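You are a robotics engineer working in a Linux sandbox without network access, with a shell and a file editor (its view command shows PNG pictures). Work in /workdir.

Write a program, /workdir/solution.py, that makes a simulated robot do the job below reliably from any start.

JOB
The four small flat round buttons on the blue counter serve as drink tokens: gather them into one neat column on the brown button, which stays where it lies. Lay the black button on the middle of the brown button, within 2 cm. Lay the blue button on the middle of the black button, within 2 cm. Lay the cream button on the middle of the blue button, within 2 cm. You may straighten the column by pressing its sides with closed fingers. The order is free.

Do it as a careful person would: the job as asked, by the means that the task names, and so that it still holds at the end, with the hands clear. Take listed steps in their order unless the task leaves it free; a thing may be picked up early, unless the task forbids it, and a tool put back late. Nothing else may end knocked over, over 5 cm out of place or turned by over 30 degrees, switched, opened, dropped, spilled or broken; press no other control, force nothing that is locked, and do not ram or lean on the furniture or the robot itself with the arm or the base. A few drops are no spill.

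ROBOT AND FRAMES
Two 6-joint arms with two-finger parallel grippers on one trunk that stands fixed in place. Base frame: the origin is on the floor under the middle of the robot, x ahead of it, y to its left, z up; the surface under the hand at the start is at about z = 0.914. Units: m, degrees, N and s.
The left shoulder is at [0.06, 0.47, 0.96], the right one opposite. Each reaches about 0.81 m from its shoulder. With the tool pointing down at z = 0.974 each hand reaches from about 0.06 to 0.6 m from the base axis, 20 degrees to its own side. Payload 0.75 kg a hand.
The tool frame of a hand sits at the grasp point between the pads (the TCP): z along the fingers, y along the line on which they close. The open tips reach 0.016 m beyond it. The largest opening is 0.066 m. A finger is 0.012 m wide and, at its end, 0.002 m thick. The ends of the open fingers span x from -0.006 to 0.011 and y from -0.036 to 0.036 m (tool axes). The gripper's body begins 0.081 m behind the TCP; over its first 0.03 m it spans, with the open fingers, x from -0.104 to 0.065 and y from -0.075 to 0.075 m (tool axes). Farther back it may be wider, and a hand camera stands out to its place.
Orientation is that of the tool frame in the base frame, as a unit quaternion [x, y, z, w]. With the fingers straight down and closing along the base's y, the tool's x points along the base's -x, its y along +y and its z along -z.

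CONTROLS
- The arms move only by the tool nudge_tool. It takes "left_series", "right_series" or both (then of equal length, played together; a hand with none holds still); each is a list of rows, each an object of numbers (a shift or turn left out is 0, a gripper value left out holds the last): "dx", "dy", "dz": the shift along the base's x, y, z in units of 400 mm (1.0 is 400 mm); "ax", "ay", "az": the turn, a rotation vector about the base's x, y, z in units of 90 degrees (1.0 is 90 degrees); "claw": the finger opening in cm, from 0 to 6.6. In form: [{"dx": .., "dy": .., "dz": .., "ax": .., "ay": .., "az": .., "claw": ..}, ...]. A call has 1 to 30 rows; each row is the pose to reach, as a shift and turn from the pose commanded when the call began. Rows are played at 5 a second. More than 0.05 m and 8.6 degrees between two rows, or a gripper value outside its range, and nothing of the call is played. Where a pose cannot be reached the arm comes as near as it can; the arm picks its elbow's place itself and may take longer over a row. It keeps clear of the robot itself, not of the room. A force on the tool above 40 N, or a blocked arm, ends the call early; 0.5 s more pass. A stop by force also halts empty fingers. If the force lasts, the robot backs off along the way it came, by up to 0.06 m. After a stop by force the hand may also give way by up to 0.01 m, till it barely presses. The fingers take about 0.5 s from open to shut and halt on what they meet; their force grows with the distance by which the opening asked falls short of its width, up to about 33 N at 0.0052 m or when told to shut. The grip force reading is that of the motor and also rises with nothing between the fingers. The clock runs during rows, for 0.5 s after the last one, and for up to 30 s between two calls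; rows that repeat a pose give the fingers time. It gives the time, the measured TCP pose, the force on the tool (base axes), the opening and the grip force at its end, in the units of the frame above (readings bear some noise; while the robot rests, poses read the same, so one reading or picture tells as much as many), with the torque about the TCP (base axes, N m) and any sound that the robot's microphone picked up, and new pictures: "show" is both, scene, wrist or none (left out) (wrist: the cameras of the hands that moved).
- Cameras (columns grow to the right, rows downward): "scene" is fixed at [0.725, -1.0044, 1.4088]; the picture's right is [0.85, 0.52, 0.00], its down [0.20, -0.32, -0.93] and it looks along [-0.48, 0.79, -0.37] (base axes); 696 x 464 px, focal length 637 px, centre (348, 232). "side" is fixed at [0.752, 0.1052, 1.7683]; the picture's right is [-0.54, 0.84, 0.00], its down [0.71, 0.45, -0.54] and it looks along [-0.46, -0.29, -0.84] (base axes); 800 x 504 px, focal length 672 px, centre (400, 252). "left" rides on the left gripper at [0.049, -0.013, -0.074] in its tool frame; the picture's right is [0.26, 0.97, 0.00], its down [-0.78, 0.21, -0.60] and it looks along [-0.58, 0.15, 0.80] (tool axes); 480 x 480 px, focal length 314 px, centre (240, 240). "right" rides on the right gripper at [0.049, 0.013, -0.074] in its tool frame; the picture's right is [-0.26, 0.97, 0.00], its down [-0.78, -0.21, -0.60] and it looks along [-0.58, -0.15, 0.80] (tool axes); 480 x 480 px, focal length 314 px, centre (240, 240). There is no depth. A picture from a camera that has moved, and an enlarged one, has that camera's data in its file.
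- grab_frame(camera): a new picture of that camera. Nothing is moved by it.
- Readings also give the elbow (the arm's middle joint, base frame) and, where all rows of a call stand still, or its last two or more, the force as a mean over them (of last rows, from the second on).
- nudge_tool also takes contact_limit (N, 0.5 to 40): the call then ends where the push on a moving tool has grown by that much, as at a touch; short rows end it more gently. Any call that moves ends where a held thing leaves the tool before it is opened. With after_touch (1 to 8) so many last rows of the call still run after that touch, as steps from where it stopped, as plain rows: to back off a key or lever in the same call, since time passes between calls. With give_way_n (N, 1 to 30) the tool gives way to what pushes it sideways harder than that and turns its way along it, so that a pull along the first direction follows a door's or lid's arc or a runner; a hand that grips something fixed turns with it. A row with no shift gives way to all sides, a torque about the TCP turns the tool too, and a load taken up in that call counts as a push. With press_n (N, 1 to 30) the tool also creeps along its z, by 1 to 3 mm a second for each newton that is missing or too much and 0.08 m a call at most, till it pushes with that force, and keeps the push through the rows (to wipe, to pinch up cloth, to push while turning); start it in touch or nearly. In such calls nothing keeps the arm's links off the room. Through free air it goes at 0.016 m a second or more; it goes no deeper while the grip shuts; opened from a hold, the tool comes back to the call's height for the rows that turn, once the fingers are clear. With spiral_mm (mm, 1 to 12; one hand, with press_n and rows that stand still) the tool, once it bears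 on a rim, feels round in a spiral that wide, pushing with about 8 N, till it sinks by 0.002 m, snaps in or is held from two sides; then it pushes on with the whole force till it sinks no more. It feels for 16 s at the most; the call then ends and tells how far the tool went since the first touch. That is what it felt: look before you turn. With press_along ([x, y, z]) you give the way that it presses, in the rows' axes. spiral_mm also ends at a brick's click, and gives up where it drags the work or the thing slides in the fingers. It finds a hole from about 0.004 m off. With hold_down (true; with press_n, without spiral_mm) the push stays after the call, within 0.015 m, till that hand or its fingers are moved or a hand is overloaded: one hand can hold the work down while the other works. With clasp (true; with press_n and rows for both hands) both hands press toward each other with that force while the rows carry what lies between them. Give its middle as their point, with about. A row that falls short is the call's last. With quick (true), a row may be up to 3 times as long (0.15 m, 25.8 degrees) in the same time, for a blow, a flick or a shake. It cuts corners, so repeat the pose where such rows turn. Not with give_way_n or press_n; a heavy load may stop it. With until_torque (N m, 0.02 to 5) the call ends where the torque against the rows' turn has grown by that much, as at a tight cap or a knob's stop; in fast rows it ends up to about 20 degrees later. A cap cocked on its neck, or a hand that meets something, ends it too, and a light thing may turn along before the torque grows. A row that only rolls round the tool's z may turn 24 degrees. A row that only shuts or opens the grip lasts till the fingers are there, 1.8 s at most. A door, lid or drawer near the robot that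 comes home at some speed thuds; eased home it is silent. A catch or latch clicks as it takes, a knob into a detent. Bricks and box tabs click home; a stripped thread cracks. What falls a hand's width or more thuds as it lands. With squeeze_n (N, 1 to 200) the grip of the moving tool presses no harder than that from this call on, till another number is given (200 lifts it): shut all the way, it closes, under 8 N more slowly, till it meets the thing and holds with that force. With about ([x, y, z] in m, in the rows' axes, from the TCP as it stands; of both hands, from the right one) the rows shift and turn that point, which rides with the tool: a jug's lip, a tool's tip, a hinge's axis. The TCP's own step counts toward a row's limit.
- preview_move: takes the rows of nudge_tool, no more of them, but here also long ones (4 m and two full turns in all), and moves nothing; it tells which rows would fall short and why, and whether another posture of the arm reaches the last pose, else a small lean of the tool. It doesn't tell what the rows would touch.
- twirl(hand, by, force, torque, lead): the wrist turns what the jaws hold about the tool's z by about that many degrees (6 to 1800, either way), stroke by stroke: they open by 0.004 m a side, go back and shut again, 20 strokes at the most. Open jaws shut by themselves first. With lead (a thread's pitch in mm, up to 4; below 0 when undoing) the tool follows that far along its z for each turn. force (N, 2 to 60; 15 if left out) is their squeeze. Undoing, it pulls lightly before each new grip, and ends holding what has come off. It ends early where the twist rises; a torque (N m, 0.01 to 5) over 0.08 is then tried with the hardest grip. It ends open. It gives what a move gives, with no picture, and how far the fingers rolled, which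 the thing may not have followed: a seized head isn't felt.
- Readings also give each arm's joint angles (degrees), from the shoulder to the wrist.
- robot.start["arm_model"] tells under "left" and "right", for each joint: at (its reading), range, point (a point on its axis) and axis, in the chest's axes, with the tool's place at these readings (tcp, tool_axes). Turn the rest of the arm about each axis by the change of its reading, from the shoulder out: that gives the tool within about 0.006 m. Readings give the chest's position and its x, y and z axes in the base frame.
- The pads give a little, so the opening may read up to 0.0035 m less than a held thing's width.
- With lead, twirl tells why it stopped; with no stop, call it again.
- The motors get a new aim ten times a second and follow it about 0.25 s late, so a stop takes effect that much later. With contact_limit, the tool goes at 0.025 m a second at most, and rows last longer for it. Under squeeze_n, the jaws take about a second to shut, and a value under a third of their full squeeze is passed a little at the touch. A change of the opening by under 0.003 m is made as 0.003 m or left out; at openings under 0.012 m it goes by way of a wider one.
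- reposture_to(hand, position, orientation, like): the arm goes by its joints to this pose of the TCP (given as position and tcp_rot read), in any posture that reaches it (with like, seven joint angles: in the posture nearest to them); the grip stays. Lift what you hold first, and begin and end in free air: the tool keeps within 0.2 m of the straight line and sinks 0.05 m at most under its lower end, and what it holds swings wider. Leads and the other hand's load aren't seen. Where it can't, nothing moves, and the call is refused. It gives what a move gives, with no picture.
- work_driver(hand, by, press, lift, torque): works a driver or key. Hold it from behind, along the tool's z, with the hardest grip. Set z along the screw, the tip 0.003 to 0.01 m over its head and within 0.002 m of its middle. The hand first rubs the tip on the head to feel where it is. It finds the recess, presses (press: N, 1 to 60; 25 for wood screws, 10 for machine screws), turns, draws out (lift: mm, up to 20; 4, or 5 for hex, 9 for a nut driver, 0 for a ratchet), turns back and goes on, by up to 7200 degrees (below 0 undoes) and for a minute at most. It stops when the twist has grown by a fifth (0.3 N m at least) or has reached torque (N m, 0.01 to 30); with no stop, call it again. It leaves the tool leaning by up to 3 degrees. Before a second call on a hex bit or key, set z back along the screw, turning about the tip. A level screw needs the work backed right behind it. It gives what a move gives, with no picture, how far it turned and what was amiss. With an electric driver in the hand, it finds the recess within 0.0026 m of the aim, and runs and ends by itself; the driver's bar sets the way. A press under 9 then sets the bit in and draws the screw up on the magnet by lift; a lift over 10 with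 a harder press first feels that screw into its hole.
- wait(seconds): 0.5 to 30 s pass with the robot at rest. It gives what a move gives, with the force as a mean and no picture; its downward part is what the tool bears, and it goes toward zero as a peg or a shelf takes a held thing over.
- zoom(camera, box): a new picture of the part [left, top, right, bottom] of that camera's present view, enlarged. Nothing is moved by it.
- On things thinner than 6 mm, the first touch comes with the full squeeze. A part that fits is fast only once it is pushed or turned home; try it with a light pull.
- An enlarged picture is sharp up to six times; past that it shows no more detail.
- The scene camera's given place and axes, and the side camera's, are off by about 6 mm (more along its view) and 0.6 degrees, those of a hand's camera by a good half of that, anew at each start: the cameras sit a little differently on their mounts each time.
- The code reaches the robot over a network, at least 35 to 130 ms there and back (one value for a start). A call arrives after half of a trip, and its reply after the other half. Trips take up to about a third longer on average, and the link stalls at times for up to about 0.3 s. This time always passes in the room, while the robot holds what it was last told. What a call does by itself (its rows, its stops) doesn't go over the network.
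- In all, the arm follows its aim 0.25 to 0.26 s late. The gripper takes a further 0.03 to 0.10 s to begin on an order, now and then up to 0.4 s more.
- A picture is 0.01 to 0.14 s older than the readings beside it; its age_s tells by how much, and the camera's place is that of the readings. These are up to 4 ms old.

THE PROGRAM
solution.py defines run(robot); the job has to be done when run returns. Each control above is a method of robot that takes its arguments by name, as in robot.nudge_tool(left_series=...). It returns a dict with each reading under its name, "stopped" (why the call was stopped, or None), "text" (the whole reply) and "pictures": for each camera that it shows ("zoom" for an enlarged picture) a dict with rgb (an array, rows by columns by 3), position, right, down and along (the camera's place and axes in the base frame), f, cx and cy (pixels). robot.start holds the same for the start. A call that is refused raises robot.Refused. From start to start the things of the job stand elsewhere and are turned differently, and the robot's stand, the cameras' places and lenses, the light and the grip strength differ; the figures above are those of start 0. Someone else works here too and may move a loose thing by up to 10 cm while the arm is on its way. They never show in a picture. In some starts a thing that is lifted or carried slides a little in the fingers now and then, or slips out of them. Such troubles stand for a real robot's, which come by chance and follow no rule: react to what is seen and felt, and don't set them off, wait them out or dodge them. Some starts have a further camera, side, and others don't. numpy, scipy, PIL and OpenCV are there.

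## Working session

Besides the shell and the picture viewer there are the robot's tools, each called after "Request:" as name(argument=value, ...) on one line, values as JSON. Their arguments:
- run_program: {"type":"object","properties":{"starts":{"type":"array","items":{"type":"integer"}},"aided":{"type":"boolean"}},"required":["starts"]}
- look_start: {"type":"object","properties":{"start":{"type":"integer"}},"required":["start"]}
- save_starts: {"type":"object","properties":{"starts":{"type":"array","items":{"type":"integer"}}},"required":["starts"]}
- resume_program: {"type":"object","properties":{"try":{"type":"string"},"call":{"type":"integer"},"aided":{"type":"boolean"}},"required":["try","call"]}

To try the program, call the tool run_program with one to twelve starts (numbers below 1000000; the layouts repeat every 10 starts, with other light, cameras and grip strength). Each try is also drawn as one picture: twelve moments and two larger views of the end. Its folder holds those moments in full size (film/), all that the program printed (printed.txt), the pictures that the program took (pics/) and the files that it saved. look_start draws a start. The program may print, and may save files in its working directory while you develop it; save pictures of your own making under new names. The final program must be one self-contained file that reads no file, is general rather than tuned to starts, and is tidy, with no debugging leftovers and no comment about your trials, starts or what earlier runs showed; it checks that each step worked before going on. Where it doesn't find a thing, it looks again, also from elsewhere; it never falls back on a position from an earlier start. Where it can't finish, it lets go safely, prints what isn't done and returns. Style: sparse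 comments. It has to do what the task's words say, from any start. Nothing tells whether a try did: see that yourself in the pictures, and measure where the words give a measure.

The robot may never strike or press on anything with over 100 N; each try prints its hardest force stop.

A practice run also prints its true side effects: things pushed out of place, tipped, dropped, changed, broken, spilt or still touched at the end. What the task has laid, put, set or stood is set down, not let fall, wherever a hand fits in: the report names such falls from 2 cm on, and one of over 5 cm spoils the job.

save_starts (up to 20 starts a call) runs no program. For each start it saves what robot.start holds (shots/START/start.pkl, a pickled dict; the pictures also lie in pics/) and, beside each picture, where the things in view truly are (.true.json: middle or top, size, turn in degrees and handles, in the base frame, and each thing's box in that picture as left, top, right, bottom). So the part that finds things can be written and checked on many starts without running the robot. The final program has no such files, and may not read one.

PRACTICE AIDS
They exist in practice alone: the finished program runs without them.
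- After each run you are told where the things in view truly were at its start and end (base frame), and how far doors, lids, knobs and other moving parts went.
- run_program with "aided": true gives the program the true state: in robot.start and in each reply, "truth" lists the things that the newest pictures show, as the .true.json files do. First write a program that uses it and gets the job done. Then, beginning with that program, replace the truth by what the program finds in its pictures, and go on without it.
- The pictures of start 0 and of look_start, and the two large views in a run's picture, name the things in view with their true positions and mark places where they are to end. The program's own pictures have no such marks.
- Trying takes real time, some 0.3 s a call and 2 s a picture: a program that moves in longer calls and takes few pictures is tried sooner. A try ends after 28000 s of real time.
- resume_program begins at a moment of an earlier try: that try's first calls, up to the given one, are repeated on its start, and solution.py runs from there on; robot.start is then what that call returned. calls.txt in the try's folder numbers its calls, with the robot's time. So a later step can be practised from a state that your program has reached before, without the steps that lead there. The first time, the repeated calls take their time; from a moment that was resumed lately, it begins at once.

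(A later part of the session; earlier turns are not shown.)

```bash
cd /workdir && wc -l core.py && sed -n 1,420p core.py
```

```text
806 core.py
"""Stack the black, blue and cream buttons on the brown one, guided by the hand cameras."""
import itertools
from collections import Counter, namedtuple
from contextlib import suppress

import cv2
import numpy as np
from scipy import ndimage
from scipy.optimize import least_squares, lsq_linear, minimize
from scipy.spatial.transform import Rotation

ORDER = ("brown", "black", "blue", "cream")
# Direction of a face's contrast with the counter, in the plane of (redder, brighter).
HUES = {"black": -82, "brown": -30, "blue": -156, "cream": 60}
COUNTER = 0.914
RADIUS, WAIST, RIM_RADIUS, THICKNESS = 0.013, 0.0015, 0.0123, 0.004
UP = np.array([0.0, 0.0, 1.0])
# The fingertips' edge that is lowest when the hand leans, in the tool frame.
TIP = np.array([0.008, 0.0, 0.016])
WRIST = np.array([0.0, 0.0, -0.2])
WIDE, OPEN = 6.6, 4.2
# Left under the fingertips at release: if they bear on the button below, they drag it as they open.
GAP = 0.003
JOINTS = [0, 1, 3, 4, 5, 6]
# How far a joint's command has to lead it before friction lets it move.
PLAY = np.radians([0.12, 1.0, 0.35, 0.08, 0.15, 0.1])
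OPPONENT = np.array([[1 / 3, 1.2, 0], [1 / 3, -1.2, 1.2], [1 / 3, 0, -1.2]], np.float32)
FINGER = np.array([(0.0085, 0, 0.016), (0.0085, 0.002, 0.016), (-0.002, 0, 0.016), (-0.002, 0.002, 0.016),
                   (0.019, 0, -0.03), (0.019, 0.028, -0.03), (-0.032, 0, -0.05), (-0.032, 0.03, -0.05),
                   (0.019, 0.03, -0.05)])
HAND_BOXES = [((-0.003, -0.025, -0.015), (0.01, 0.025, 0.016)), ((-0.015, -0.04, -0.045), (0.02, 0.04, -0.015)),
              ((-0.028, -0.062, -0.07), (0.028, 0.062, -0.045)), ((-0.03, -0.078, -0.11), (0.035, 0.078, -0.07)),
              ((-0.107, -0.022, -0.135), (-0.03, 0.022, -0.095)), ((0.03, -0.03, -0.1), (0.065, 0.03, -0.07)),
              ((-0.035, -0.04, -0.235), (0.035, 0.04, -0.11))]

Site = namedtuple("Site", "foot axes error ground")
Route = namedtuple("Route", "merit arm lean pick place")
Hold = namedtuple("Hold", "offset axes support")


class Trouble(Exception):
    """A step did not work out."""


class Missing(Trouble):
    """A button is not where it was last seen."""


def turn(vector):
    return Rotation.from_rotvec(vector).as_matrix()


def unit(vector):
    return vector / np.linalg.norm(vector, axis=-1, keepdims=True)


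def apart(a, b):
    return np.linalg.norm((a - b)[..., :2], axis=-1)


def turn_between(start, end):
    return Rotation.from_matrix(end @ start.T).as_rotvec()


def attitude(yaw, lean):
    """Tool axes with the fingers leaning from straight down toward the bearing yaw."""
    return Rotation.from_euler("ZY", [yaw, 180 - lean], degrees=True).as_matrix()


def ahead(axes):
    return unit(np.cross(axes[:, 1], UP))


def circle(radius, z, angles):
    return np.column_stack([radius * np.cos(angles), radius * np.sin(angles), np.full(len(angles), z)])


def around(count):
    return np.linspace(0, 2 * np.pi, count, endpoint=False)


def plane_grid(low, high, step, z):
    x, y = np.meshgrid(np.arange(low[0], high[0], step), np.arange(low[1], high[1], step), indexing="ij")
    return np.dstack([x, y, np.full_like(x, z)])


def blur(image, sigma):
    return cv2.GaussianBlur(image, (0, 0), sigma)


def remap(image, pixels):
    pixels = np.clip(pixels, -1e4, 1e4).astype(np.float32)
    return cv2.remap(image, pixels[..., 0], pixels[..., 1], cv2.INTER_LINEAR)


def tone(rgb):
    return np.sqrt(rgb.astype(np.float32) + 8) @ OPPONENT


class View:
    """A picture with its pinhole camera, which hangs on the tool point pivot."""

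    def __init__(self, rgb, mask, focal, centre, axes, place, pivot):
        self.rgb, self.mask, self.focal, self.centre = rgb, mask, focal, centre
        self.axes, self.place, self.pivot = axes, place, pivot

    def moved(self, rotation, shift=0.0):
        place = self.pivot + rotation @ (self.place - self.pivot) + shift
        return View(self.rgb, self.mask, self.focal, self.centre, rotation @ self.axes, place, self.pivot + shift)

    def without(self, *bodies):
        mask = self.mask.copy()
        for points in bodies:
            hull = cv2.convexHull(np.round(self.project(points)).astype(np.int32))
            cv2.fillConvexPoly(mask, hull, 0)
            cv2.polylines(mask, [hull], True, 0, 5)
        return View(self.rgb, mask, self.focal, self.centre, self.axes, self.place, self.pivot)

    def project(self, points):
        local = (points - self.place) @ self.axes
        return local[..., :2] / np.maximum(local[..., 2:], 1e-4) * self.focal + self.centre

    def cast(self, pixels, z):
        rays = np.insert((pixels - self.centre) / self.focal, 2, 1.0, axis=-1) @ self.axes.T
        return self.place + rays * (z - self.place[2]) / rays[..., 2:]

    def sample(self, points):
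        """The colours at a 2-D array of points, and which of them are in plain sight."""
        pixels = self.project(points)
        return remap(self.rgb, pixels).astype(np.float32), remap(self.mask, pixels) == 255


def camera_slip(views, axes, width):
    """How far the camera sits from its given place, in tool axes, going by the fingertips in its pictures."""
    view = views[-1]
    grey = np.sort([cv2.cvtColor(v.rgb, cv2.COLOR_RGB2GRAY) for v in views], axis=0)[-2].astype(np.float32)
    corners, pixels = [], []
    for side in (-1, 1):
        corner = view.pivot + axes @ (TIP + [0, side * width / 2, 0])
        expected = view.project(corner)
        left, top = (expected - 35).astype(int)
        window = cv2.resize(grey[top:top + 90, left:left + 70], None, fx=4, fy=4, interpolation=cv2.INTER_CUBIC)
        dark = (window < np.percentile(window, [4, 60]).mean()).astype(np.uint8)
        _, labels, stats, _ = cv2.connectedComponentsWithStats(dark)
        finger = np.argwhere(labels == 1 + stats[1:, cv2.CC_STAT_AREA].argmax())[:, ::-1]
        pointing = view.project(corner + axes @ [0.0006, -0.0005 * side, 0.0006]) - expected
        corners.append(corner)
        pixels.append((finger[np.argmax(finger @ pointing)] + 0.5) / 4 - 0.5 + [left, top])
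    return least_squares(lambda slip: (view.project(np.array(corners) - axes @ slip) - pixels).ravel(),
                         np.zeros(3)).x


def speckle(view, grid, step):
    rgb, seen = view.sample(grid)
    grey = np.log(rgb.mean(2) + 5)
    valid = (seen & (grey > 3.7)).astype(np.float32)
    fine = blur(grey, 0.0007 / step) - blur(grey * valid, 0.003 / step) / (blur(valid, 0.003 / step) + 1e-6)
    return np.clip(fine, -0.1, 0.1) * valid, cv2.erode(valid, np.ones((33, 33), np.uint8))


def match_counter(a, b, grid, step, reach):
    """Pixels in two views that show the same patches of counter."""
    (first, seen), (second, also_seen) = speckle(a, grid, step), speckle(b, grid, step)
    r, s = 14, int(reach / step)
    here, there = [], []
    for i, j in itertools.product(*(range(r + s, size - r - s, r) for size in seen.shape)):
        if not seen[i, j]:
            continue
        fit = cv2.matchTemplate(second[i - r - s:i + r + s + 1, j - r - s:j + r + s + 1],
                                first[i - r:i + r + 1, j - r:j + r + 1], cv2.TM_CCOEFF_NORMED)
        _, best, _, (m, n) = cv2.minMaxLoc(fit)
        if best > 0.6 and 0 < m < 2 * s and 0 < n < 2 * s and also_seen[i + n - s, j + m - s]:
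            before, after = fit[[n - 1, n], [m, m - 1]], fit[[n + 1, n], [m, m + 1]]
            shift = np.array([n - s, m - s]) + 0.5 * (after - before) / (2 * best - before - after + 1e-9)
            here.append(grid[i, j])
            there.append(grid[i, j] + step * np.append(shift, 0))
    return a.project(np.reshape(here, (-1, 3))), b.project(np.reshape(there, (-1, 3)))


def align(views, ground, low, high, step, reaches, slack):
    """The hand's attitude error and the counter's height that make its speckle agree between views."""
    prior = np.concatenate([[0.06] * 3, [0.01], np.tile([slack] * 3 + [0.0005] * 3, len(views))])

    def corrected(x):
        return [v.moved(turn(own[:3]) @ turn(x[:3]), own[3:]) for v, own in zip(views, x[4:].reshape(-1, 6))]

    def gaps(x):
        now, z = corrected(x), ground + x[3]
        return np.vstack([(a.cast(u, z) - b.cast(v, z))[:, :2] for a, b, (u, v) in zip(now, now[1:], matches)])

    def residuals(x, tolerance):
        gap = gaps(x) / tolerance
        return np.append(gap / np.sqrt(1 + (gap ** 2).sum(1, keepdims=True) / 2), x / prior)

    x = np.zeros(len(prior))
    for reach in reaches:
        now, grid = corrected(x), plane_grid(low, high, step, ground + x[3])
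        matches = [match_counter(a, b, grid, step, reach) for a, b in zip(now, now[1:])]
        for tolerance in (reach / 4, reach / 16, step / 2):
            x = least_squares(residuals, x, x_scale=prior, max_nfev=15, args=(tolerance,)).x
    if (np.linalg.norm(gaps(x), axis=1) < step).sum() < 12:
        raise Trouble("the counter does not show well enough")
    return turn(x[:3]), ground + x[3], corrected(x)


def stereo_points(a, b, size=400, focal=250.0):
    baseline, right = np.linalg.norm(b.place - a.place), unit(b.place - a.place)
    down = unit(np.cross(a.axes[:, 2] + b.axes[:, 2], right))
    shifts = 16 * int(np.ceil(focal * baseline / 0.16 / 16))
    u, v = np.meshgrid(np.arange(-shifts, size) - size / 2, np.arange(size) - size / 2)
    rays = np.cross(right, down) + (u[..., None] * right + v[..., None] * down) / focal
    matcher = cv2.StereoSGBM_create(0, shifts, 5, 600, 2400, 1, 15, 15, 100, 1, cv2.STEREO_SGBM_MODE_HH)
    shift = matcher.compute(*(w.sample(w.place + rays)[0].astype(np.uint8) for w in (a, b))) / 16
    depth = focal * baseline / np.maximum(shift, 0.1)
    points = a.place + rays * depth[..., None]
    return points[(depth < 1) & a.sample(points)[1] & b.sample(points)[1]]


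class Obstacles:
    """What stands on the counter, from stereo between neighbouring views."""
    LOW, CELL, SHAPE = np.array([0.1, -0.7, COUNTER]), 0.01, (75, 140, 36)

    def __init__(self, sweeps):
        votes, hit = np.zeros(self.SHAPE, int), np.zeros(self.SHAPE, bool)
        for views in sweeps:
            for pair in [*zip(views, views[1:]), *zip(views, views[2:])]:
                cells = np.round((stereo_points(*pair) - self.LOW) / self.CELL)
                filled = np.histogramdd(cells, [np.arange(n + 1) - 0.5 for n in self.SHAPE])[0] >= 4
                filled[:, :, :2] = False
                votes += ndimage.maximum_filter(filled, 3)
                hit |= filled
        self.distance = ndimage.distance_transform_edt(~(hit & (votes >= 3))) * self.CELL
        self.hand = np.vstack([list(itertools.product(*(np.linspace(a, b, int((b - a) / 0.015) + 2)
                                                        for a, b in zip(*box)))) for box in HAND_BOXES]) - TIP

    def clearance(self, tip, axes):
        cells = (tip + self.hand @ axes.T - self.LOW) / self.CELL
        return ndimage.map_coordinates(self.distance, cells.T, order=1, mode="nearest").min()


def rim_map(view, grid, step):
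    """How well each place is ringed by an edge of a button's size, and how much of that ring is in sight."""
    rgb, seen = view.sample(grid)
    smooth = blur(tone(rgb), 1.0)
    du, dv = cv2.Sobel(smooth, -1, 1, 0) / 8, cv2.Sobel(smooth, -1, 0, 1) / 8
    size = np.sqrt((du ** 2 + dv ** 2).sum(2))
    weight = seen / (size + 0.5 * blur(size, 3) + 0.06)
    total = np.zeros((*seen.shape, 2), np.float32)
    for c, s, _ in circle(1, 0, around(32)[:16]).tolist():
        edge = (np.linalg.norm(c * du + s * dv, axis=2) - np.linalg.norm(c * dv - s * du, axis=2)) * weight
        for r in (RIM_RADIUS / step, -RIM_RADIUS / step):
            total += cv2.warpAffine(np.dstack([edge, seen]), np.array([[1, 0, r * c], [0, 1, r * s]]),
                                    seen.shape[::-1])
    return total / 32


def colour_of(views, top):
    """The name that fits a face's colour, if any, and how patchy the colour around it is."""
    points = top + np.array([circle(r / 1000, 0, around(24)) for r in (2, 7, 9, 10.5, 21, 27, 33, 39)])
    readings = []
    for view in views:
        rgb, seen = view.sample(points)
        face, surround = np.log(rgb[:4][seen[:4]] + 12), np.log(rgb[4:][seen[4:]] + 12)
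        if len(face) >= 60 and len(surround) >= 30:
            ground = np.median(surround, axis=0)
            contrast = face.mean(0) - ground
            patchy = np.percentile(abs((surround - ground) @ [1, 0, -1]), 75)
            readings.append((contrast[0] - contrast[2], contrast.mean(), patchy))
    if not readings:
        return None, 0.0
    redder, brighter, patchy = np.mean(readings, axis=0)
    off = {name: abs((np.degrees(np.arctan2(brighter, redder)) - hue + 180) % 360 - 180) for name, hue in HUES.items()}
    name = min(off, key=off.get)
    return name if off[name] < 25 and np.hypot(redder, brighter) > 0.13 else None, patchy


def find_buttons(views, low, high, heights, step):
    """For each colour in sight, a score and the middle of the button's underside."""
    found = {}
    for z in heights:
        grid = plane_grid(low, high, step, z + THICKNESS)
        total = sum(rim_map(view, grid, step) for view in views)
        score = total[..., 0] / np.maximum(total[..., 1], 1.2)
        peaks = (score == ndimage.maximum_filter(score, int(0.02 / step))) & (score > 0.3)
        for value, top in zip(score[peaks], grid[peaks]):
            name, patchy = colour_of(views, top)
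            value -= max(0.0, patchy - 0.07)
            if name and value > found.get(name, (0.3,))[0]:
                found[name] = (value, top - THICKNESS * UP)
    return found


def outline(view, foot, tilt, lag=0.0):
    """Pixels along a button's rim and along the near half of its waist."""
    toward = (view.place - foot) @ tilt
    near = np.arctan2(toward[1], toward[0]) + np.radians(np.linspace(-80, 80, 25))
    points = np.vstack([circle(RIM_RADIUS, THICKNESS, around(56) + lag), circle(RADIUS, WAIST, near + lag)])
    return view.project(foot + points @ tilt.T)


def edge_profiles(view, foot, tilt, basis):
    """Edge strength across each outline point, and how far each basis step moves that point across."""
    pixels = outline(view, foot, tilt)
    along = unit(outline(view, foot, tilt, 0.01) - pixels)
    across = along[:, ::-1] * [1, -1]
    strip = pixels[:, None] + across[:, None] * np.arange(-30, 30.1, 0.5)[:, None]
    image = tone(view.rgb)
    profile = np.mean([remap(image, strip + s * along[:, None]) for s in (-1.5, 0, 1.5)], axis=0)
    edge = 2 * np.linalg.norm(ndimage.gaussian_filter1d(profile, 1.6, axis=1, order=1), axis=2)
    edge /= ndimage.gaussian_filter1d(edge, 8, axis=1) + 0.15
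    seen = remap(view.mask, strip) == 255
    slope = np.array([100 * ((outline(view, foot + b / 100, tilt) - pixels) * across).sum(1) for b in basis])
    return np.where(seen, edge - 0.7, 0.0), slope


def fit_button(views, foot, reach, depth, tilt=np.eye(3)):
    """Refine a button's place by its outline; also tells how clearly that outline shows."""
    steps = np.array(list(itertools.product(*(np.linspace(-1, 1, n) for n in (17, 17, 9)))))

    def support(x):
        index = 2 * (x @ slope + 30)
        rows = np.broadcast_to(np.arange(len(edge)), index.shape)
        return ndimage.map_coordinates(edge, [rows, index], order=1).mean(-1)

    for span in (1.0, 0.3):
        ray = unit(foot - views[-1].place)
        side = unit(np.cross(ray, UP))
        basis = span * np.array([reach * side, reach * np.cross(ray, side), depth * ray])
        edges, slopes = zip(*(edge_profiles(view, foot, tilt, basis) for view in views))
        edge, slope = np.vstack(edges), np.hstack(slopes)
        x = steps[support(steps).argmax()]
        x = minimize(lambda x: -support(x), x, method="Nelder-Mead",
                     options=dict(xatol=0.005, fatol=1e-4, initial_simplex=x + 0.1 * np.eye(4, 3))).x
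        foot = foot + x @ basis
    return foot, support(x)


def locate_buttons(views, middle, reach, ground, step):
    """The undersides of the buttons around a place, each at the level where its outline fits best."""
    view, levels = views[-1], ground + THICKNESS * np.arange(len(ORDER))
    feet = {}
    for name, (_, foot) in find_buttons(views, middle - reach, middle + reach, levels, step).items():
        pixel = view.project(foot + THICKNESS * UP)
        fits = [fit_button(views, view.cast(pixel, z + THICKNESS) - THICKNESS * UP, 0.002, 0.0025) for z in levels]
        feet[name] = max(fits, key=lambda fit: fit[1])[0]
    return feet


def locate_held(view, tip, axes, level_axes):
    """How a button sits between the fingers; it may have slid along the pads or tipped about them."""
    holds, merits = [], []
    for tilts in ((0, -4, 4), (-8, 8, -13, 13, -19, 19, -26, 26)):
        for degrees, slide in itertools.product(tilts, (-0.006, -0.002, 0.002, 0.006, 0.01)):
            own_axes = turn(np.radians([0, degrees, 0])) @ level_axes
            foot, support = fit_button([view], tip + slide * ahead(axes), 0.003, 0.003, axes @ own_axes)
            holds.append(Hold((foot - tip) @ axes, own_axes, support))
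            merits.append(support - 0.005 * abs(degrees) - 20 * abs(foot[2] - tip[2] + 0.001))
        if max(merits) > 0.65:
            break
    return holds[np.argmax(merits)]


class Arm:
    """One arm, whose soft joints stick short of their command and whose readings miss the hand's true attitude."""

    def __init__(self, robot, side):
        self.robot, self.side, self.sign = robot, side, 1 if side == "left" else -1
        self.reading = robot.start
        self.model = {key: np.array(value) for key, value in robot.start["arm_model"][side].items()}
        self.shoulder = self.model["point"][1] + robot.start["chest position"]
        self.command = self.tcp, self.read_axes
        self.error, self.slip, self.ground = np.eye(3), None, COUNTER
        self.shut, self.parked = False, False

    @property
    def tcp(self):
        return np.array(self.reading[self.side + "_position"])

    @property
    def read_axes(self):
        return Rotation.from_quat(self.reading[self.side + "_tcp_rot"]).as_matrix()

    @property
    def axes(self):
        return self.error @ self.read_axes

    @property
    def tip(self):
        return self.tcp + self.axes @ TIP

    @property
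    def width(self):
        return self.reading[self.side + "_width"]

    @property
    def holding(self):
        return self.shut and self.width > 0.002

    def jacobian(self, angles):
        frame, origin, axes, points = np.eye(3), np.zeros(3), [], []
        for axis, point, at, angle in zip(*(self.model[key][JOINTS] for key in ("axis", "point", "at")), angles):
            axes.append(frame @ axis)
            points.append(frame @ point + origin)
            frame = frame @ turn(axis * (angle - np.radians(at)))
            origin = points[-1] - frame @ point
        return np.vstack([np.cross(axes, frame @ self.model["tcp"] + origin - points).T, np.transpose(axes)])

    def twist_to(self, tcp, read_axes):
        return np.append(tcp - self.tcp, turn_between(self.read_axes, read_axes))

    def play(self, rows):
        self.parked = False
        try:
            self.reading = self.robot.nudge_tool(**{self.side + "_series": rows})
        except self.robot.Refused as refusal:
            raise Trouble(f"the {self.side} arm refused a move: {refusal}") from refusal
        if self.reading["stopped"]:
            self.command = self.tcp, self.read_axes
            raise Trouble(f"the {self.side} arm was stopped: {self.reading['stopped']}")
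```

```bash
cd /workdir && cat build.sh && cat tools/hook.py && ls runs | tail -20
```

```text
#!/bin/sh
cd /workdir; if [ "$1" = final ]; then cp core.py solution.py; else cat core.py tools/hook.py > solution.py; fi; python3 -c "import ast;ast.parse(open('solution.py').read())"


# ---- dev hook ----
import pickle as _pk, time as _tm, traceback as _tb
_LOG = []; _TXT = []
def _say(*a): _TXT.append(' '.join(str(x) for x in a))
def _mm(v): return np.round(np.asarray(v) * 1000, 1).tolist()
class _Rec:
    def __init__(s, r): s.r = r; s.start = r.start; s.Refused = r.Refused; _LOG.append(('start', {}, dict(r.start)))
    def __getattr__(s, n):
        def f(**k):
            out = getattr(s.r, n)(**k); _LOG.append((n, k, out)); return out
        return f
def _wrap(owner, name, fn):
    orig = owner[name] if isinstance(owner, dict) else getattr(owner, name)
    def f(*a, **k):
        try: out = orig(*a, **k)
        except Trouble as e:
            _say('  !', name, e); raise
        fn(out, *a, **k); return out
    if isinstance(owner, dict): owner[name] = f
    else: setattr(owner, name, f)
def _mv(out, arm, tip, axes=None, *a, **k):
    e = Rotation.from_matrix(arm.axes @ axes.T).as_rotvec(degrees=True).round(1).tolist() if axes is not None else ''
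    _say(len(_LOG) - 1, 't%.0f' % arm.reading['t'], arm.side[0], 'to', _mm(tip - [0, 0, arm.ground]), 'err', _mm(arm.tip - tip), e, 'F', arm.reading[arm.side + '_force'], 'w', arm.width)
_wrap(Arm, 'move', _mv)
_wrap(Arm, 'grip', lambda o, arm, c, *a, **k: _say(len(_LOG) - 1, 'grip', c, arm.width, _mm(arm.tip - [0, 0, arm.ground]), 'F', arm.reading[arm.side + '_force']))
_G = globals()
_wrap(_G, 'align', lambda o, *a, **k: _say('  align', np.degrees(Rotation.from_matrix(o[0]).as_rotvec()).round(2).tolist(), _mm(o[1] - COUNTER)))
_wrap(_G, 'camera_slip', lambda o, *a, **k: _say('  slip', _mm(o)))
_wrap(_G, 'find_buttons', lambda o, *a, **k: _say('  found', {n: (round(float(s), 2), _mm(f - [0, 0, a[3][0]])) if len(a[3]) == 1 else round(float(s), 2) for n, (s, f) in o.items()}))
import sys as _sys
def _top(): return _sys._getframe(3).f_code.co_name == 'measure' or _sys._getframe(4).f_code.co_name == 'measure' and _sys._getframe(3).f_code.co_name == 'f'
_wrap(_G, 'fit_button', lambda o, v, f, *a, **k: _top() and _say('  fit', len(_LOG) - 1, _mm(o[0] - [0, 0, COUNTER]), 'd', _mm(o[0] - f), 's %.2f' % o[1]))
_wrap(_G, 'locate_buttons', lambda o, v, m, r, g, s: _say('  seen', {n: _mm(f - [0, 0, g]) for n, f in o.items()}))
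_wrap(_G, 'locate_held', lambda o, v, tip, A, lv: _say('  held', _mm([A @ o.offset @ ahead(A), o.offset[1], (A @ o.offset)[2]]), 'tilt %.0f s %.2f' % (np.degrees(turn_between(lv, o.axes)[1]), o.support)))
_wrap(Job, 'inspect', lambda o, j, arm, spot, axes, name=None, *a, **k: _say('INSPECTED', arm.side, name, _mm(o.foot - [0, 0, o.ground]), 'lean %.0f yaw %.0f' % (np.degrees(np.arccos(-axes[2, 2])), np.degrees(np.arctan2(axes[1, 2], axes[0, 2])))))
_FITS = []
def _keep(v): return (v.rgb, np.packbits(v.mask > 0), v.focal, v.centre, v.axes, v.place, v.pivot)
_wrap(_G, 'fit_button', lambda o, v, *a, **k: _sys._getframe(2).f_code.co_name == 'measure' and _FITS.append(('fit', len(_LOG) - 1, [_keep(w) for w in v], a, o)))
_wrap(_G, 'locate_held', lambda o, v, tip, A, lv: _FITS.append(('fit', len(_LOG) - 1, [_keep(v)], (tip, A, lv, A @ o.axes), (tip + A @ o.offset, o.support))))
_wrap(_G, 'locate_buttons', lambda o, v, m, *a: [_FITS.append(('fit', len(_LOG) - 1, [_keep(w) for w in v], (m,) + a[:2], (f, 0))) for f in o.values() if apart(f, m) < .04])
_wrap(_G, 'find_buttons', lambda o, v, *a, **k: _FITS.append(('find', len(_LOG) - 1, [_keep(w) for w in v], a, o)))
_wrap(Obstacles, '__init__', lambda o, s, sw: _FITS.append(('obst', len(_LOG) - 1, [[_keep(w) for w in v] for v in sw], (), np.argwhere(s.distance == 0))))
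_run = run
def run(robot):
    t = _tm.process_time()
    try: _run(_Rec(robot))
    except Exception:
        _say(_tb.format_exc()); print(_tb.format_exc()[-600:])
    print('calls', len(_LOG), 'cpu %.0f' % (_tm.process_time() - t))
    _pk.dump((_LOG, _FITS), open('log.pkl', 'wb'))
    open('trace.txt', 'w').write('\n'.join(_TXT).replace(', ', ','))
003_start22
003_start23
003_start24
003_start25
003_start26
003_start27
003_start28
003_start29
004_start30
005_start31
005_start32
005_start33
005_start34
005_start35
005_start36
005_start37
005_start38
005_start39
006_start0
replay
```

```bash
cd /workdir && sed -n 420,810p core.py
```

```text
    def move(self, tip, axes=None, pace=0.025):
        """Go straight to a pose, leading each joint through its friction, and come to rest without strain.

        With no axes it is a fine step down, in which the wrist spares shoulder and elbow from turning back.
        """
        goal_axes = self.axes if axes is None else axes
        twist = self.twist_to(tip - goal_axes @ TIP, self.error.T @ goal_axes)
        angles = np.radians(self.reading[self.side + "_joint angles"])[JOINTS]
        if axes is None:
            jacobian, weights = self.jacobian(angles), np.repeat([1, 0.02], 3)
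            least = [-np.inf, 0, 0, -np.inf, -np.inf, -np.inf]
            twist = jacobian @ lsq_linear(weights[:, None] * jacobian, weights * twist, (least, np.inf), "bvls").x
        count = int(2 + max(np.linalg.norm(twist[:3]) / pace, np.linalg.norm(twist[3:]) / 0.07))
        if count > 27:
            self.move((self.tip + tip) / 2, turn(turn_between(self.axes, goal_axes) / 2) @ self.axes, pace)
            return self.move(tip, goal_axes, pace)
        shares, rows = (1 - np.cos(np.linspace(0, np.pi, count + 1))) / 2, []
        for before, share in zip(shares, shares[1:]):
            jacobian = self.jacobian(angles)
            rates = np.linalg.lstsq(jacobian, twist, rcond=0.005)[0]
            angles += rates * (share - before)
            rows.append(twist * share + jacobian @ (PLAY * np.clip(rates / 0.001, -1, 1)))
        rows = (np.array(rows + rows[-1:] * 2 + [twist]) - self.twist_to(*self.command)) / np.repeat([0.4, np.pi / 2], 3)
        goal = self.tcp + twist[:3], turn(twist[3:]) @ self.read_axes
        self.play([dict(zip(("dx", "dy", "dz", "ax", "ay", "az"), row)) for row in rows.tolist()])
        # Part of what is missing is a joint that stuck; the rest is sag, which the next move has to make up.
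        stuck = 0.4 * self.twist_to(*goal)
        self.command = self.tcp + stuck[:3], turn(stuck[3:]) @ self.read_axes

    def settle(self, tip, axes):
        for _ in range(3):
            self.move(tip, axes, pace=0.015)
            if np.linalg.norm(self.tip - tip) < 0.006:
                break

    def rise(self, z):
        for _ in range(3):
            if self.tip[2] < z - 0.005:
                self.move(np.append(self.tip[:2], z), self.axes, pace=0.015)

    def grip(self, claw):
        self.shut = claw == 0
        self.play([{"claw": claw}] * 4)

    def look(self):
        picture = self.robot.grab_frame(camera=self.side)["pictures"][self.side]
        rgb = np.asarray(picture["rgb"])
        axes = Rotation.from_matrix(np.column_stack([picture[k] for k in ("right", "down", "along")])).as_matrix()
        view = View(rgb, np.full(rgb.shape[:2], 255, np.uint8), picture["f"],
                    np.array([picture["cx"], picture["cy"]]) - 0.5, axes, np.array(picture["position"]), self.tcp)
        view = view.moved(self.error)
        return view if self.slip is None else self.fitted(view, self.axes)

    def fitted(self, view, axes):
        """The view from the camera's true seat, with the fingers masked."""
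        view = view.moved(np.eye(3))
        view.place = view.place + axes @ self.slip
        finger = FINGER + [0, max(self.width / 2, RADIUS + 0.0005), 0]
        return view.without(*(view.pivot + (finger * [1, side, 1]) @ axes.T for side in (-1, 1)))

    def true_up(self, views, low, high, step, reaches, slack):
        rotation, self.ground, aligned = align(views, self.ground, low, high, step, reaches, slack)
        self.error = rotation @ self.error
        return [view.moved(rotation) for view in views], aligned

    def sweep(self, x, height, lean):
        """Aligned pictures from along this arm's half of the counter."""
        views, attitudes = [], []
        for y, yaw in zip(np.linspace(0.41, 0.05, 7), np.linspace(0, -30, 7)):
            self.move(np.array([x, self.sign * y, COUNTER + height]), attitude(self.sign * yaw, lean))
            views.append(self.look())
            attitudes.append(self.axes)
        if self.slip is None:
            self.slip = camera_slip(views, self.axes, self.width)
            views = [self.fitted(view, axes) for view, axes in zip(views, attitudes)]
        middle = self.sign * 0.18
        return self.true_up(views, (0.22, middle - 0.36), (0.66, middle + 0.36), 0.001, (0.018, 0.005), 0.004)[1]

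    def home_in(self, measure, axes, across, under):
        """Come straight down on a goal that is measured anew on the way; back up and retry after a bad landing."""
        goal, landings = measure(), 0
        for _ in range(16):
            height = self.tip[2] - goal[2]
            if height > 0.006:
                self.move(goal + 0.4 * height * UP, axes if height > 0.015 else None, pace=0.005)
            elif height > 0.0003 + 0.0007 * min(landings, 3):
                self.move(goal, pace=0.003)
                landings += 1
            elif apart(goal, self.tip) < across and height > -under:
                return
            else:
                self.move(self.tip + 0.012 * UP, axes, pace=0.005)
                across, landings = 1.25 * across, 0
            if self.tip[2] > goal[2] + 0.003:
                goal = measure()
        raise Trouble("the hand did not line up")


class Job:
    def __init__(self, robot):
        self.arms = [Arm(robot, side) for side in ("left", "right")]
        self.spots, self.bare, self.obstacles = {}, [], None
        self.stacked, self.in_the_way = 1, None
        self.surveys, self.setbacks, self.misses = 0, Counter(), Counter()

    def note(self, name, foot):
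        """Remember where a button lies; the top of the column stands for those under it."""
        for each in ORDER[:self.stacked] if name == ORDER[self.stacked - 1] else [name]:
            self.spots[each] = np.append(foot[:2], COUNTER)

    def park(self, arm):
        if not arm.parked:
            arm.rise(COUNTER + (0.08 if self.obstacles else 0.17))
            self.travel(arm, np.array([0.27, arm.sign * 0.42, COUNTER + 0.19]), attitude(0, 10))
            arm.grip(WIDE)
            arm.parked = True

    def travel(self, arm, goal, axes, pace=0.025):
        """Go to a pose by the lowest and straightest way that keeps clear of things."""
        start, start_axes = arm.tip, arm.axes
        spin = turn_between(start_axes, axes)
        aside = np.cross(goal - start, UP) / max(apart(goal, start), 0.01)
        ways = [[(start + lift * UP, 0.0), ((start + goal) / 2 + lift * UP + detour * aside, 0.5),
                 (goal + lift * UP, 1.0), (goal, 1.0)]
                for lift in (0, 0.03, 0.06, 0.1) for detour in (0, 0.05, -0.05, 0.1, -0.1)]

        def room(way):
            return min(self.obstacles.clearance(a + (b - a) * f, turn(spin * (u + (v - u) * f)) @ start_axes)
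                       for (a, u), (b, v) in zip([(start, 0.0)] + way, way) for f in np.linspace(0, 1, 8))

        way = ways[0]
        if self.obstacles:
            rooms = np.minimum([room(way) for way in ways], 0.035)
            way = ways[np.argmax(rooms > rooms.max() - 0.005)]
        for tip, share in way[-1:] if way is ways[0] else way:
            if np.linalg.norm(tip - arm.tip) > 0.005 or share == 1:
                arm.move(tip, turn(spin * share) @ start_axes, pace)

    def survey(self):
        """Sweep with both hand cameras to find the buttons and what stands around them."""
        x, height, lean = ((0.26, 0.19, 10), (0.28, 0.16, 20), (0.24, 0.17, 0))[self.surveys % 3]
        self.surveys += 1
        sweeps, finds = [], []
        for arm in self.arms:
            for each in self.arms:
                self.park(each)
            views = arm.sweep(x, height, lean)
            views = [view.moved(np.eye(3), (COUNTER - arm.ground) * UP) for view in views]
            middle = arm.sign * 0.1
            sweeps.append(views)
            finds.append(find_buttons(views, (0.17, middle - 0.38), (0.7, middle + 0.38), [COUNTER], 0.00125))
        pairs = [finds[1][name][1] - finds[0][name][1] for name in finds[0] if name in finds[1]]
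        half = np.median([d for d in pairs if np.linalg.norm(d) < 0.06] or [np.zeros(3)], axis=0) / 2
        self.obstacles = Obstacles([[view.moved(np.eye(3), arm.sign * half) for view in views]
                                    for arm, views in zip(self.arms, sweeps)])
        for name in ORDER[self.stacked - 1:]:
            seen = [(found[name][0], found[name][1] + arm.sign * half)
                    for arm, found in zip(self.arms, finds) if name in found]
            if seen:
                self.note(name, max(seen, key=lambda each: each[0])[1])
        self.bare += [spot for spot in self.spots.values() if all(apart(spot, old) > 0.03 for old in self.bare)]

    def stances(self, arm, spot):
        """For each lean of the hand within reach, the merit and axes of its best bearing over a spot."""
        bearing = np.degrees(np.arctan2(*(spot - arm.shoulder)[1::-1]))
        others = [other for other in self.spots.values() if 0.004 < apart(other, spot) < 0.08]
        best = {}
        for lean, swing in itertools.product(range(15, 41, 5), range(-60, 61, 15)):
            axes = attitude(bearing + swing, lean)
            stretch = np.linalg.norm(spot + 0.04 * UP + axes @ (WRIST - TIP) - arm.shoulder)
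            if stretch > 0.595:
                continue
            room = min(self.obstacles.clearance(spot + height * UP, axes) for height in (0, 0.04, 0.08))
            jaws = spot + np.outer([-0.028, -0.014, 0.014, 0.028], axes[:, 1])
            crowding = max([0.0] + [0.025 - apart(jaws, other).min() for other in others])
            merit = (min(room, 0.04) - 3 * crowding - 0.4 * max(0.0, stretch - 0.545)
                     - 1e-4 * abs(swing) - 4e-4 * abs(lean - 20))
            if lean not in best or merit > best[lean][0]:
                best[lean] = (merit, axes)
        return best

    def route(self, start, end):
        """The best arm and attitudes for a transfer; one lean at both ends keeps the button level."""
        routes = [Route(-np.inf, None, None, None, None)]
        for arm in self.arms:
            picks, places = self.stances(arm, start), self.stances(arm, end)
            for lean in picks.keys() & places.keys():
                worse, better = sorted([picks[lean][0], places[lean][0]])
                merit = 0.8 * worse + 0.2 * better - 0.003 * self.setbacks[arm, lean]
                routes.append(Route(merit, arm, lean, picks[lean][1], places[lean][1]))
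        return max(routes, key=lambda route: route.merit)

    def stopover(self, name):
        """The bare place on the counter that serves best on a button's way to the column, and its merit."""
        places = [a + (b - a) * share for a, b in itertools.combinations(self.bare, 2)
                  for share in (0, 0.25, 0.5, 0.75, 1)]
        places = [place for place in places if min(apart(place, spot) for spot in self.spots.values()) > 0.05]
        merits = [self.route(self.spots[name], place).merit + self.route(place, self.spots["brown"]).merit
                  for place in places]
        return max(zip(merits, places), key=lambda each: each[0], default=(-np.inf, None))

    def inspect(self, arm, spot, axes, name=None):
        """Come down over a spot with an empty hand; true up the hand there and measure the named button."""
        for other in self.arms:
            if other is not arm:
                self.park(other)
        arm.rise(arm.ground + 0.05)
        foot = np.append(spot[:2], arm.ground)
        self.travel(arm, foot + 0.09 * UP - 0.02 * ahead(axes), axes)
        if abs(arm.width - OPEN / 100) > 0.004:
            arm.grip(OPEN)
        views = [arm.look()]
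        arm.settle(foot + 0.055 * UP - 0.005 * ahead(axes), axes)
        views.append(arm.look())
        views, aligned = arm.true_up(views, foot - 0.12, foot + 0.12, 0.0007, (0.008, 0.003), 0.001)
        seen = locate_buttons(aligned, foot, 0.13, arm.ground, 0.001)
        self.review(seen, name, spot)
        foot = seen[name] if name else np.append(spot[:2], arm.ground)
        if apart(foot, arm.tip) > 0.015:
            arm.settle(foot + 0.048 * UP, axes)
        arm.settle(foot + 0.027 * UP - 0.002 * ahead(axes), axes)
        views.append(arm.look())
        _, aligned = arm.true_up(views, foot - 0.12, foot + 0.12, 0.0007, (0.003,), 0.001)
        if name is None:
            return Site(np.append(spot[:2], arm.ground), axes, arm.error, arm.ground)
        seen = locate_buttons(aligned[1:], foot, 0.04, arm.ground, 0.0008)
        if name not in seen:
            raise Trouble(f"the {name} button went out of sight")
        return Site(seen[name], axes, arm.error, arm.ground)

    def review(self, seen, wanted, spot):
        """Take note of the buttons in sight, and give up the approach if what they show bears on it."""
        loose = [name for name in ORDER[self.stacked:] if name in seen and name != wanted]
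        if wanted in seen:
            on_top = [name for name in loose if apart(seen[name], seen[wanted]) < 0.027
                      and (wanted in ORDER[:self.stacked] or seen[name][2] > seen[wanted][2] + 0.001)]
        else:
            on_top = [name for name in loose if apart(seen[name], spot) < 0.04]
        for name in ORDER[self.stacked - 1:]:
            if name in seen:
                self.note(name, seen[name])
        if on_top:
            self.in_the_way = max(on_top, key=lambda name: seen[name][2])
            raise Trouble(f"the {self.in_the_way} button is in the way")
        if wanted and wanted not in seen:
            raise Missing(f"the {wanted} button is not where it was")
        if wanted and apart(seen[wanted], spot) > 0.035:
            raise Trouble(f"the {wanted} button has moved")

    def pinch(self, arm, name, site):
        """Take a button by its edge, with the fingertips just clear of what it lies on."""
        foot = site.foot
        raised = foot[2] > site.ground + 0.0028
        lift = (0.0014 if raised else 0.0003) - 0.0008 * min(self.misses[name], 3)

        def measure():
            nonlocal foot
            foot, support = fit_button([arm.look()], foot, 0.002, 0.0015)
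            if support < 0.2:
                raise Trouble(f"the {name} button went out of sight")
            return foot - 0.001 * ahead(site.axes) + lift * UP

        arm.home_in(measure, site.axes, 0.0025, 0.0012 if raised else 0.01)
        arm.grip(0)
        if not 0.019 < arm.width < 0.028:
            self.misses[name] += 1
            arm.grip(OPEN)
            raise Trouble(f"the fingers missed the {name} button")

    def carry(self, arm, site, height):
        """Take the held button over a site, low enough that a slip does no harm."""
        arm.rise(max(arm.tip[2] + 0.012, arm.ground + THICKNESS * self.stacked + 0.016))
        arm.error, arm.ground = site.error, site.ground
        self.travel(arm, site.foot + height * UP, site.axes, pace=0.015)

    def set_down(self, arm, site):
        self.carry(arm, site, 0.025)
        with suppress(Trouble):
            arm.home_in(lambda: site.foot + GAP * UP, site.axes, 0.006, 0.01)
        arm.grip(OPEN)

    def stack(self, arm, site, below):
        """Lay the held button on the middle of another; gives where that one lay just before."""
        level_axes, hold, target = arm.axes.T, None, site.foot

        def measure():
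            nonlocal hold, target
            if not arm.holding:
                raise Trouble("the button slipped out")
            view = arm.look()
            if hold is None or 0.8 * hold.support > fit_button(
                    [view], arm.tip + arm.axes @ hold.offset, 0.0003, 0.0003, arm.axes @ hold.axes)[1]:
                hold = locate_held(view, arm.tip, arm.axes, level_axes)
            held, tilt = arm.tip + arm.axes @ hold.offset, arm.axes @ hold.axes
            if hold.support < 0.35 or tilt[2, 2] < np.cos(np.radians(16)):
                raise Trouble("the button sits askew in the fingers")
            body = held + np.vstack([circle(RADIUS, z, around(16)) for z in (0, THICKNESS)]) @ tilt.T
            if held[2] - target[2] > 0.024:
                target, support = fit_button([view.without(body)], target, 0.003, 0.001)
                if support < 0.3:
                    raise Trouble(f"the {below} button is not where it was")
            drop = max(GAP, arm.tip[2] - body[:, 2].min() + 0.001)
            return np.append((target - held + arm.tip)[:2], target[2] + THICKNESS + drop)

        self.carry(arm, site, THICKNESS + 0.027)
        arm.home_in(measure, site.axes, 0.0016, 0.0012)
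        arm.grip(OPEN)
        return target

    def transfer(self, name, spot, below=None):
        """Move a button to a bare spot, or onto the top of the column."""
        route = self.route(self.spots[name], spot)
        arm = route.arm
        if arm is None:
            raise Missing(f"the {name} button is out of reach")
        self.setbacks[arm, route.lean] += 1
        end = self.inspect(arm, spot, route.place, below)
        if below and self.stacked > 1 and end.foot[2] - end.ground < THICKNESS * (self.stacked - 1.6):
            self.stacked -= 1
            raise Trouble(f"the {below} button has come off the column")
        start = self.inspect(arm, self.spots[name], route.pick, name)
        self.pinch(arm, name, start)
        try:
            target = self.stack(arm, end, below) if below else None
        finally:
            if arm.holding:
                self.set_down(arm, start if below else end)
            self.note(name, arm.tip)
        if below:
            shift = self.inspect(arm, target, route.place, name).foot - target
            if np.linalg.norm(shift[:2]) > 0.005 or shift[2] < THICKNESS / 2:
                raise Trouble(f"the {name} button does not lie on the middle of the {below} one")
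            self.stacked += 1
        self.setbacks.clear()

    def step(self):
        name, below = ORDER[self.stacked], ORDER[self.stacked - 1]
        stray, self.in_the_way = self.in_the_way, None
        if name not in self.spots or below not in self.spots:
            raise Missing("not all the buttons have been found")
        merit = self.route(self.spots[name], self.spots[below]).merit
        if stray or merit < 0:
            relay_merit, place = self.stopover(stray or name)
            if place is not None and (stray or relay_merit > 2 * merit + 0.06):
                return self.transfer(stray or name, place)
        self.transfer(name, self.spots[below], below)

    def empty_hands(self):
        for arm in self.arms:
            if arm.holding:
                _, place = self.stopover("brown")
                foot = np.append((arm.tip if place is None else place)[:2], arm.ground)
                self.set_down(arm, Site(foot, arm.axes, arm.error, arm.ground))

    def work(self):
        lost = True
        for _ in range(30):
            if self.stacked == len(ORDER) or (lost and self.surveys >= 7):
                break
            try:
                self.empty_hands()
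                if lost:
                    self.survey()
                    lost = False
                self.step()
            except Trouble as trouble:
                print(f"Looking again: {trouble}.")
                lost = lost or isinstance(trouble, Missing)

    def withdraw(self):
        for _, arm in itertools.product(range(2), self.arms):
            with suppress(Trouble):
                self.empty_hands()
                self.park(arm)


def run(robot):
    job = Job(robot)
    try:
        job.work()
    finally:
        job.withdraw()
    if job.stacked == len(ORDER):
        print("Done: the black, blue and cream buttons stand on the brown one.")
    else:
        print("Not done: these buttons are not on the column:", ", ".join(ORDER[job.stacked:]))
```

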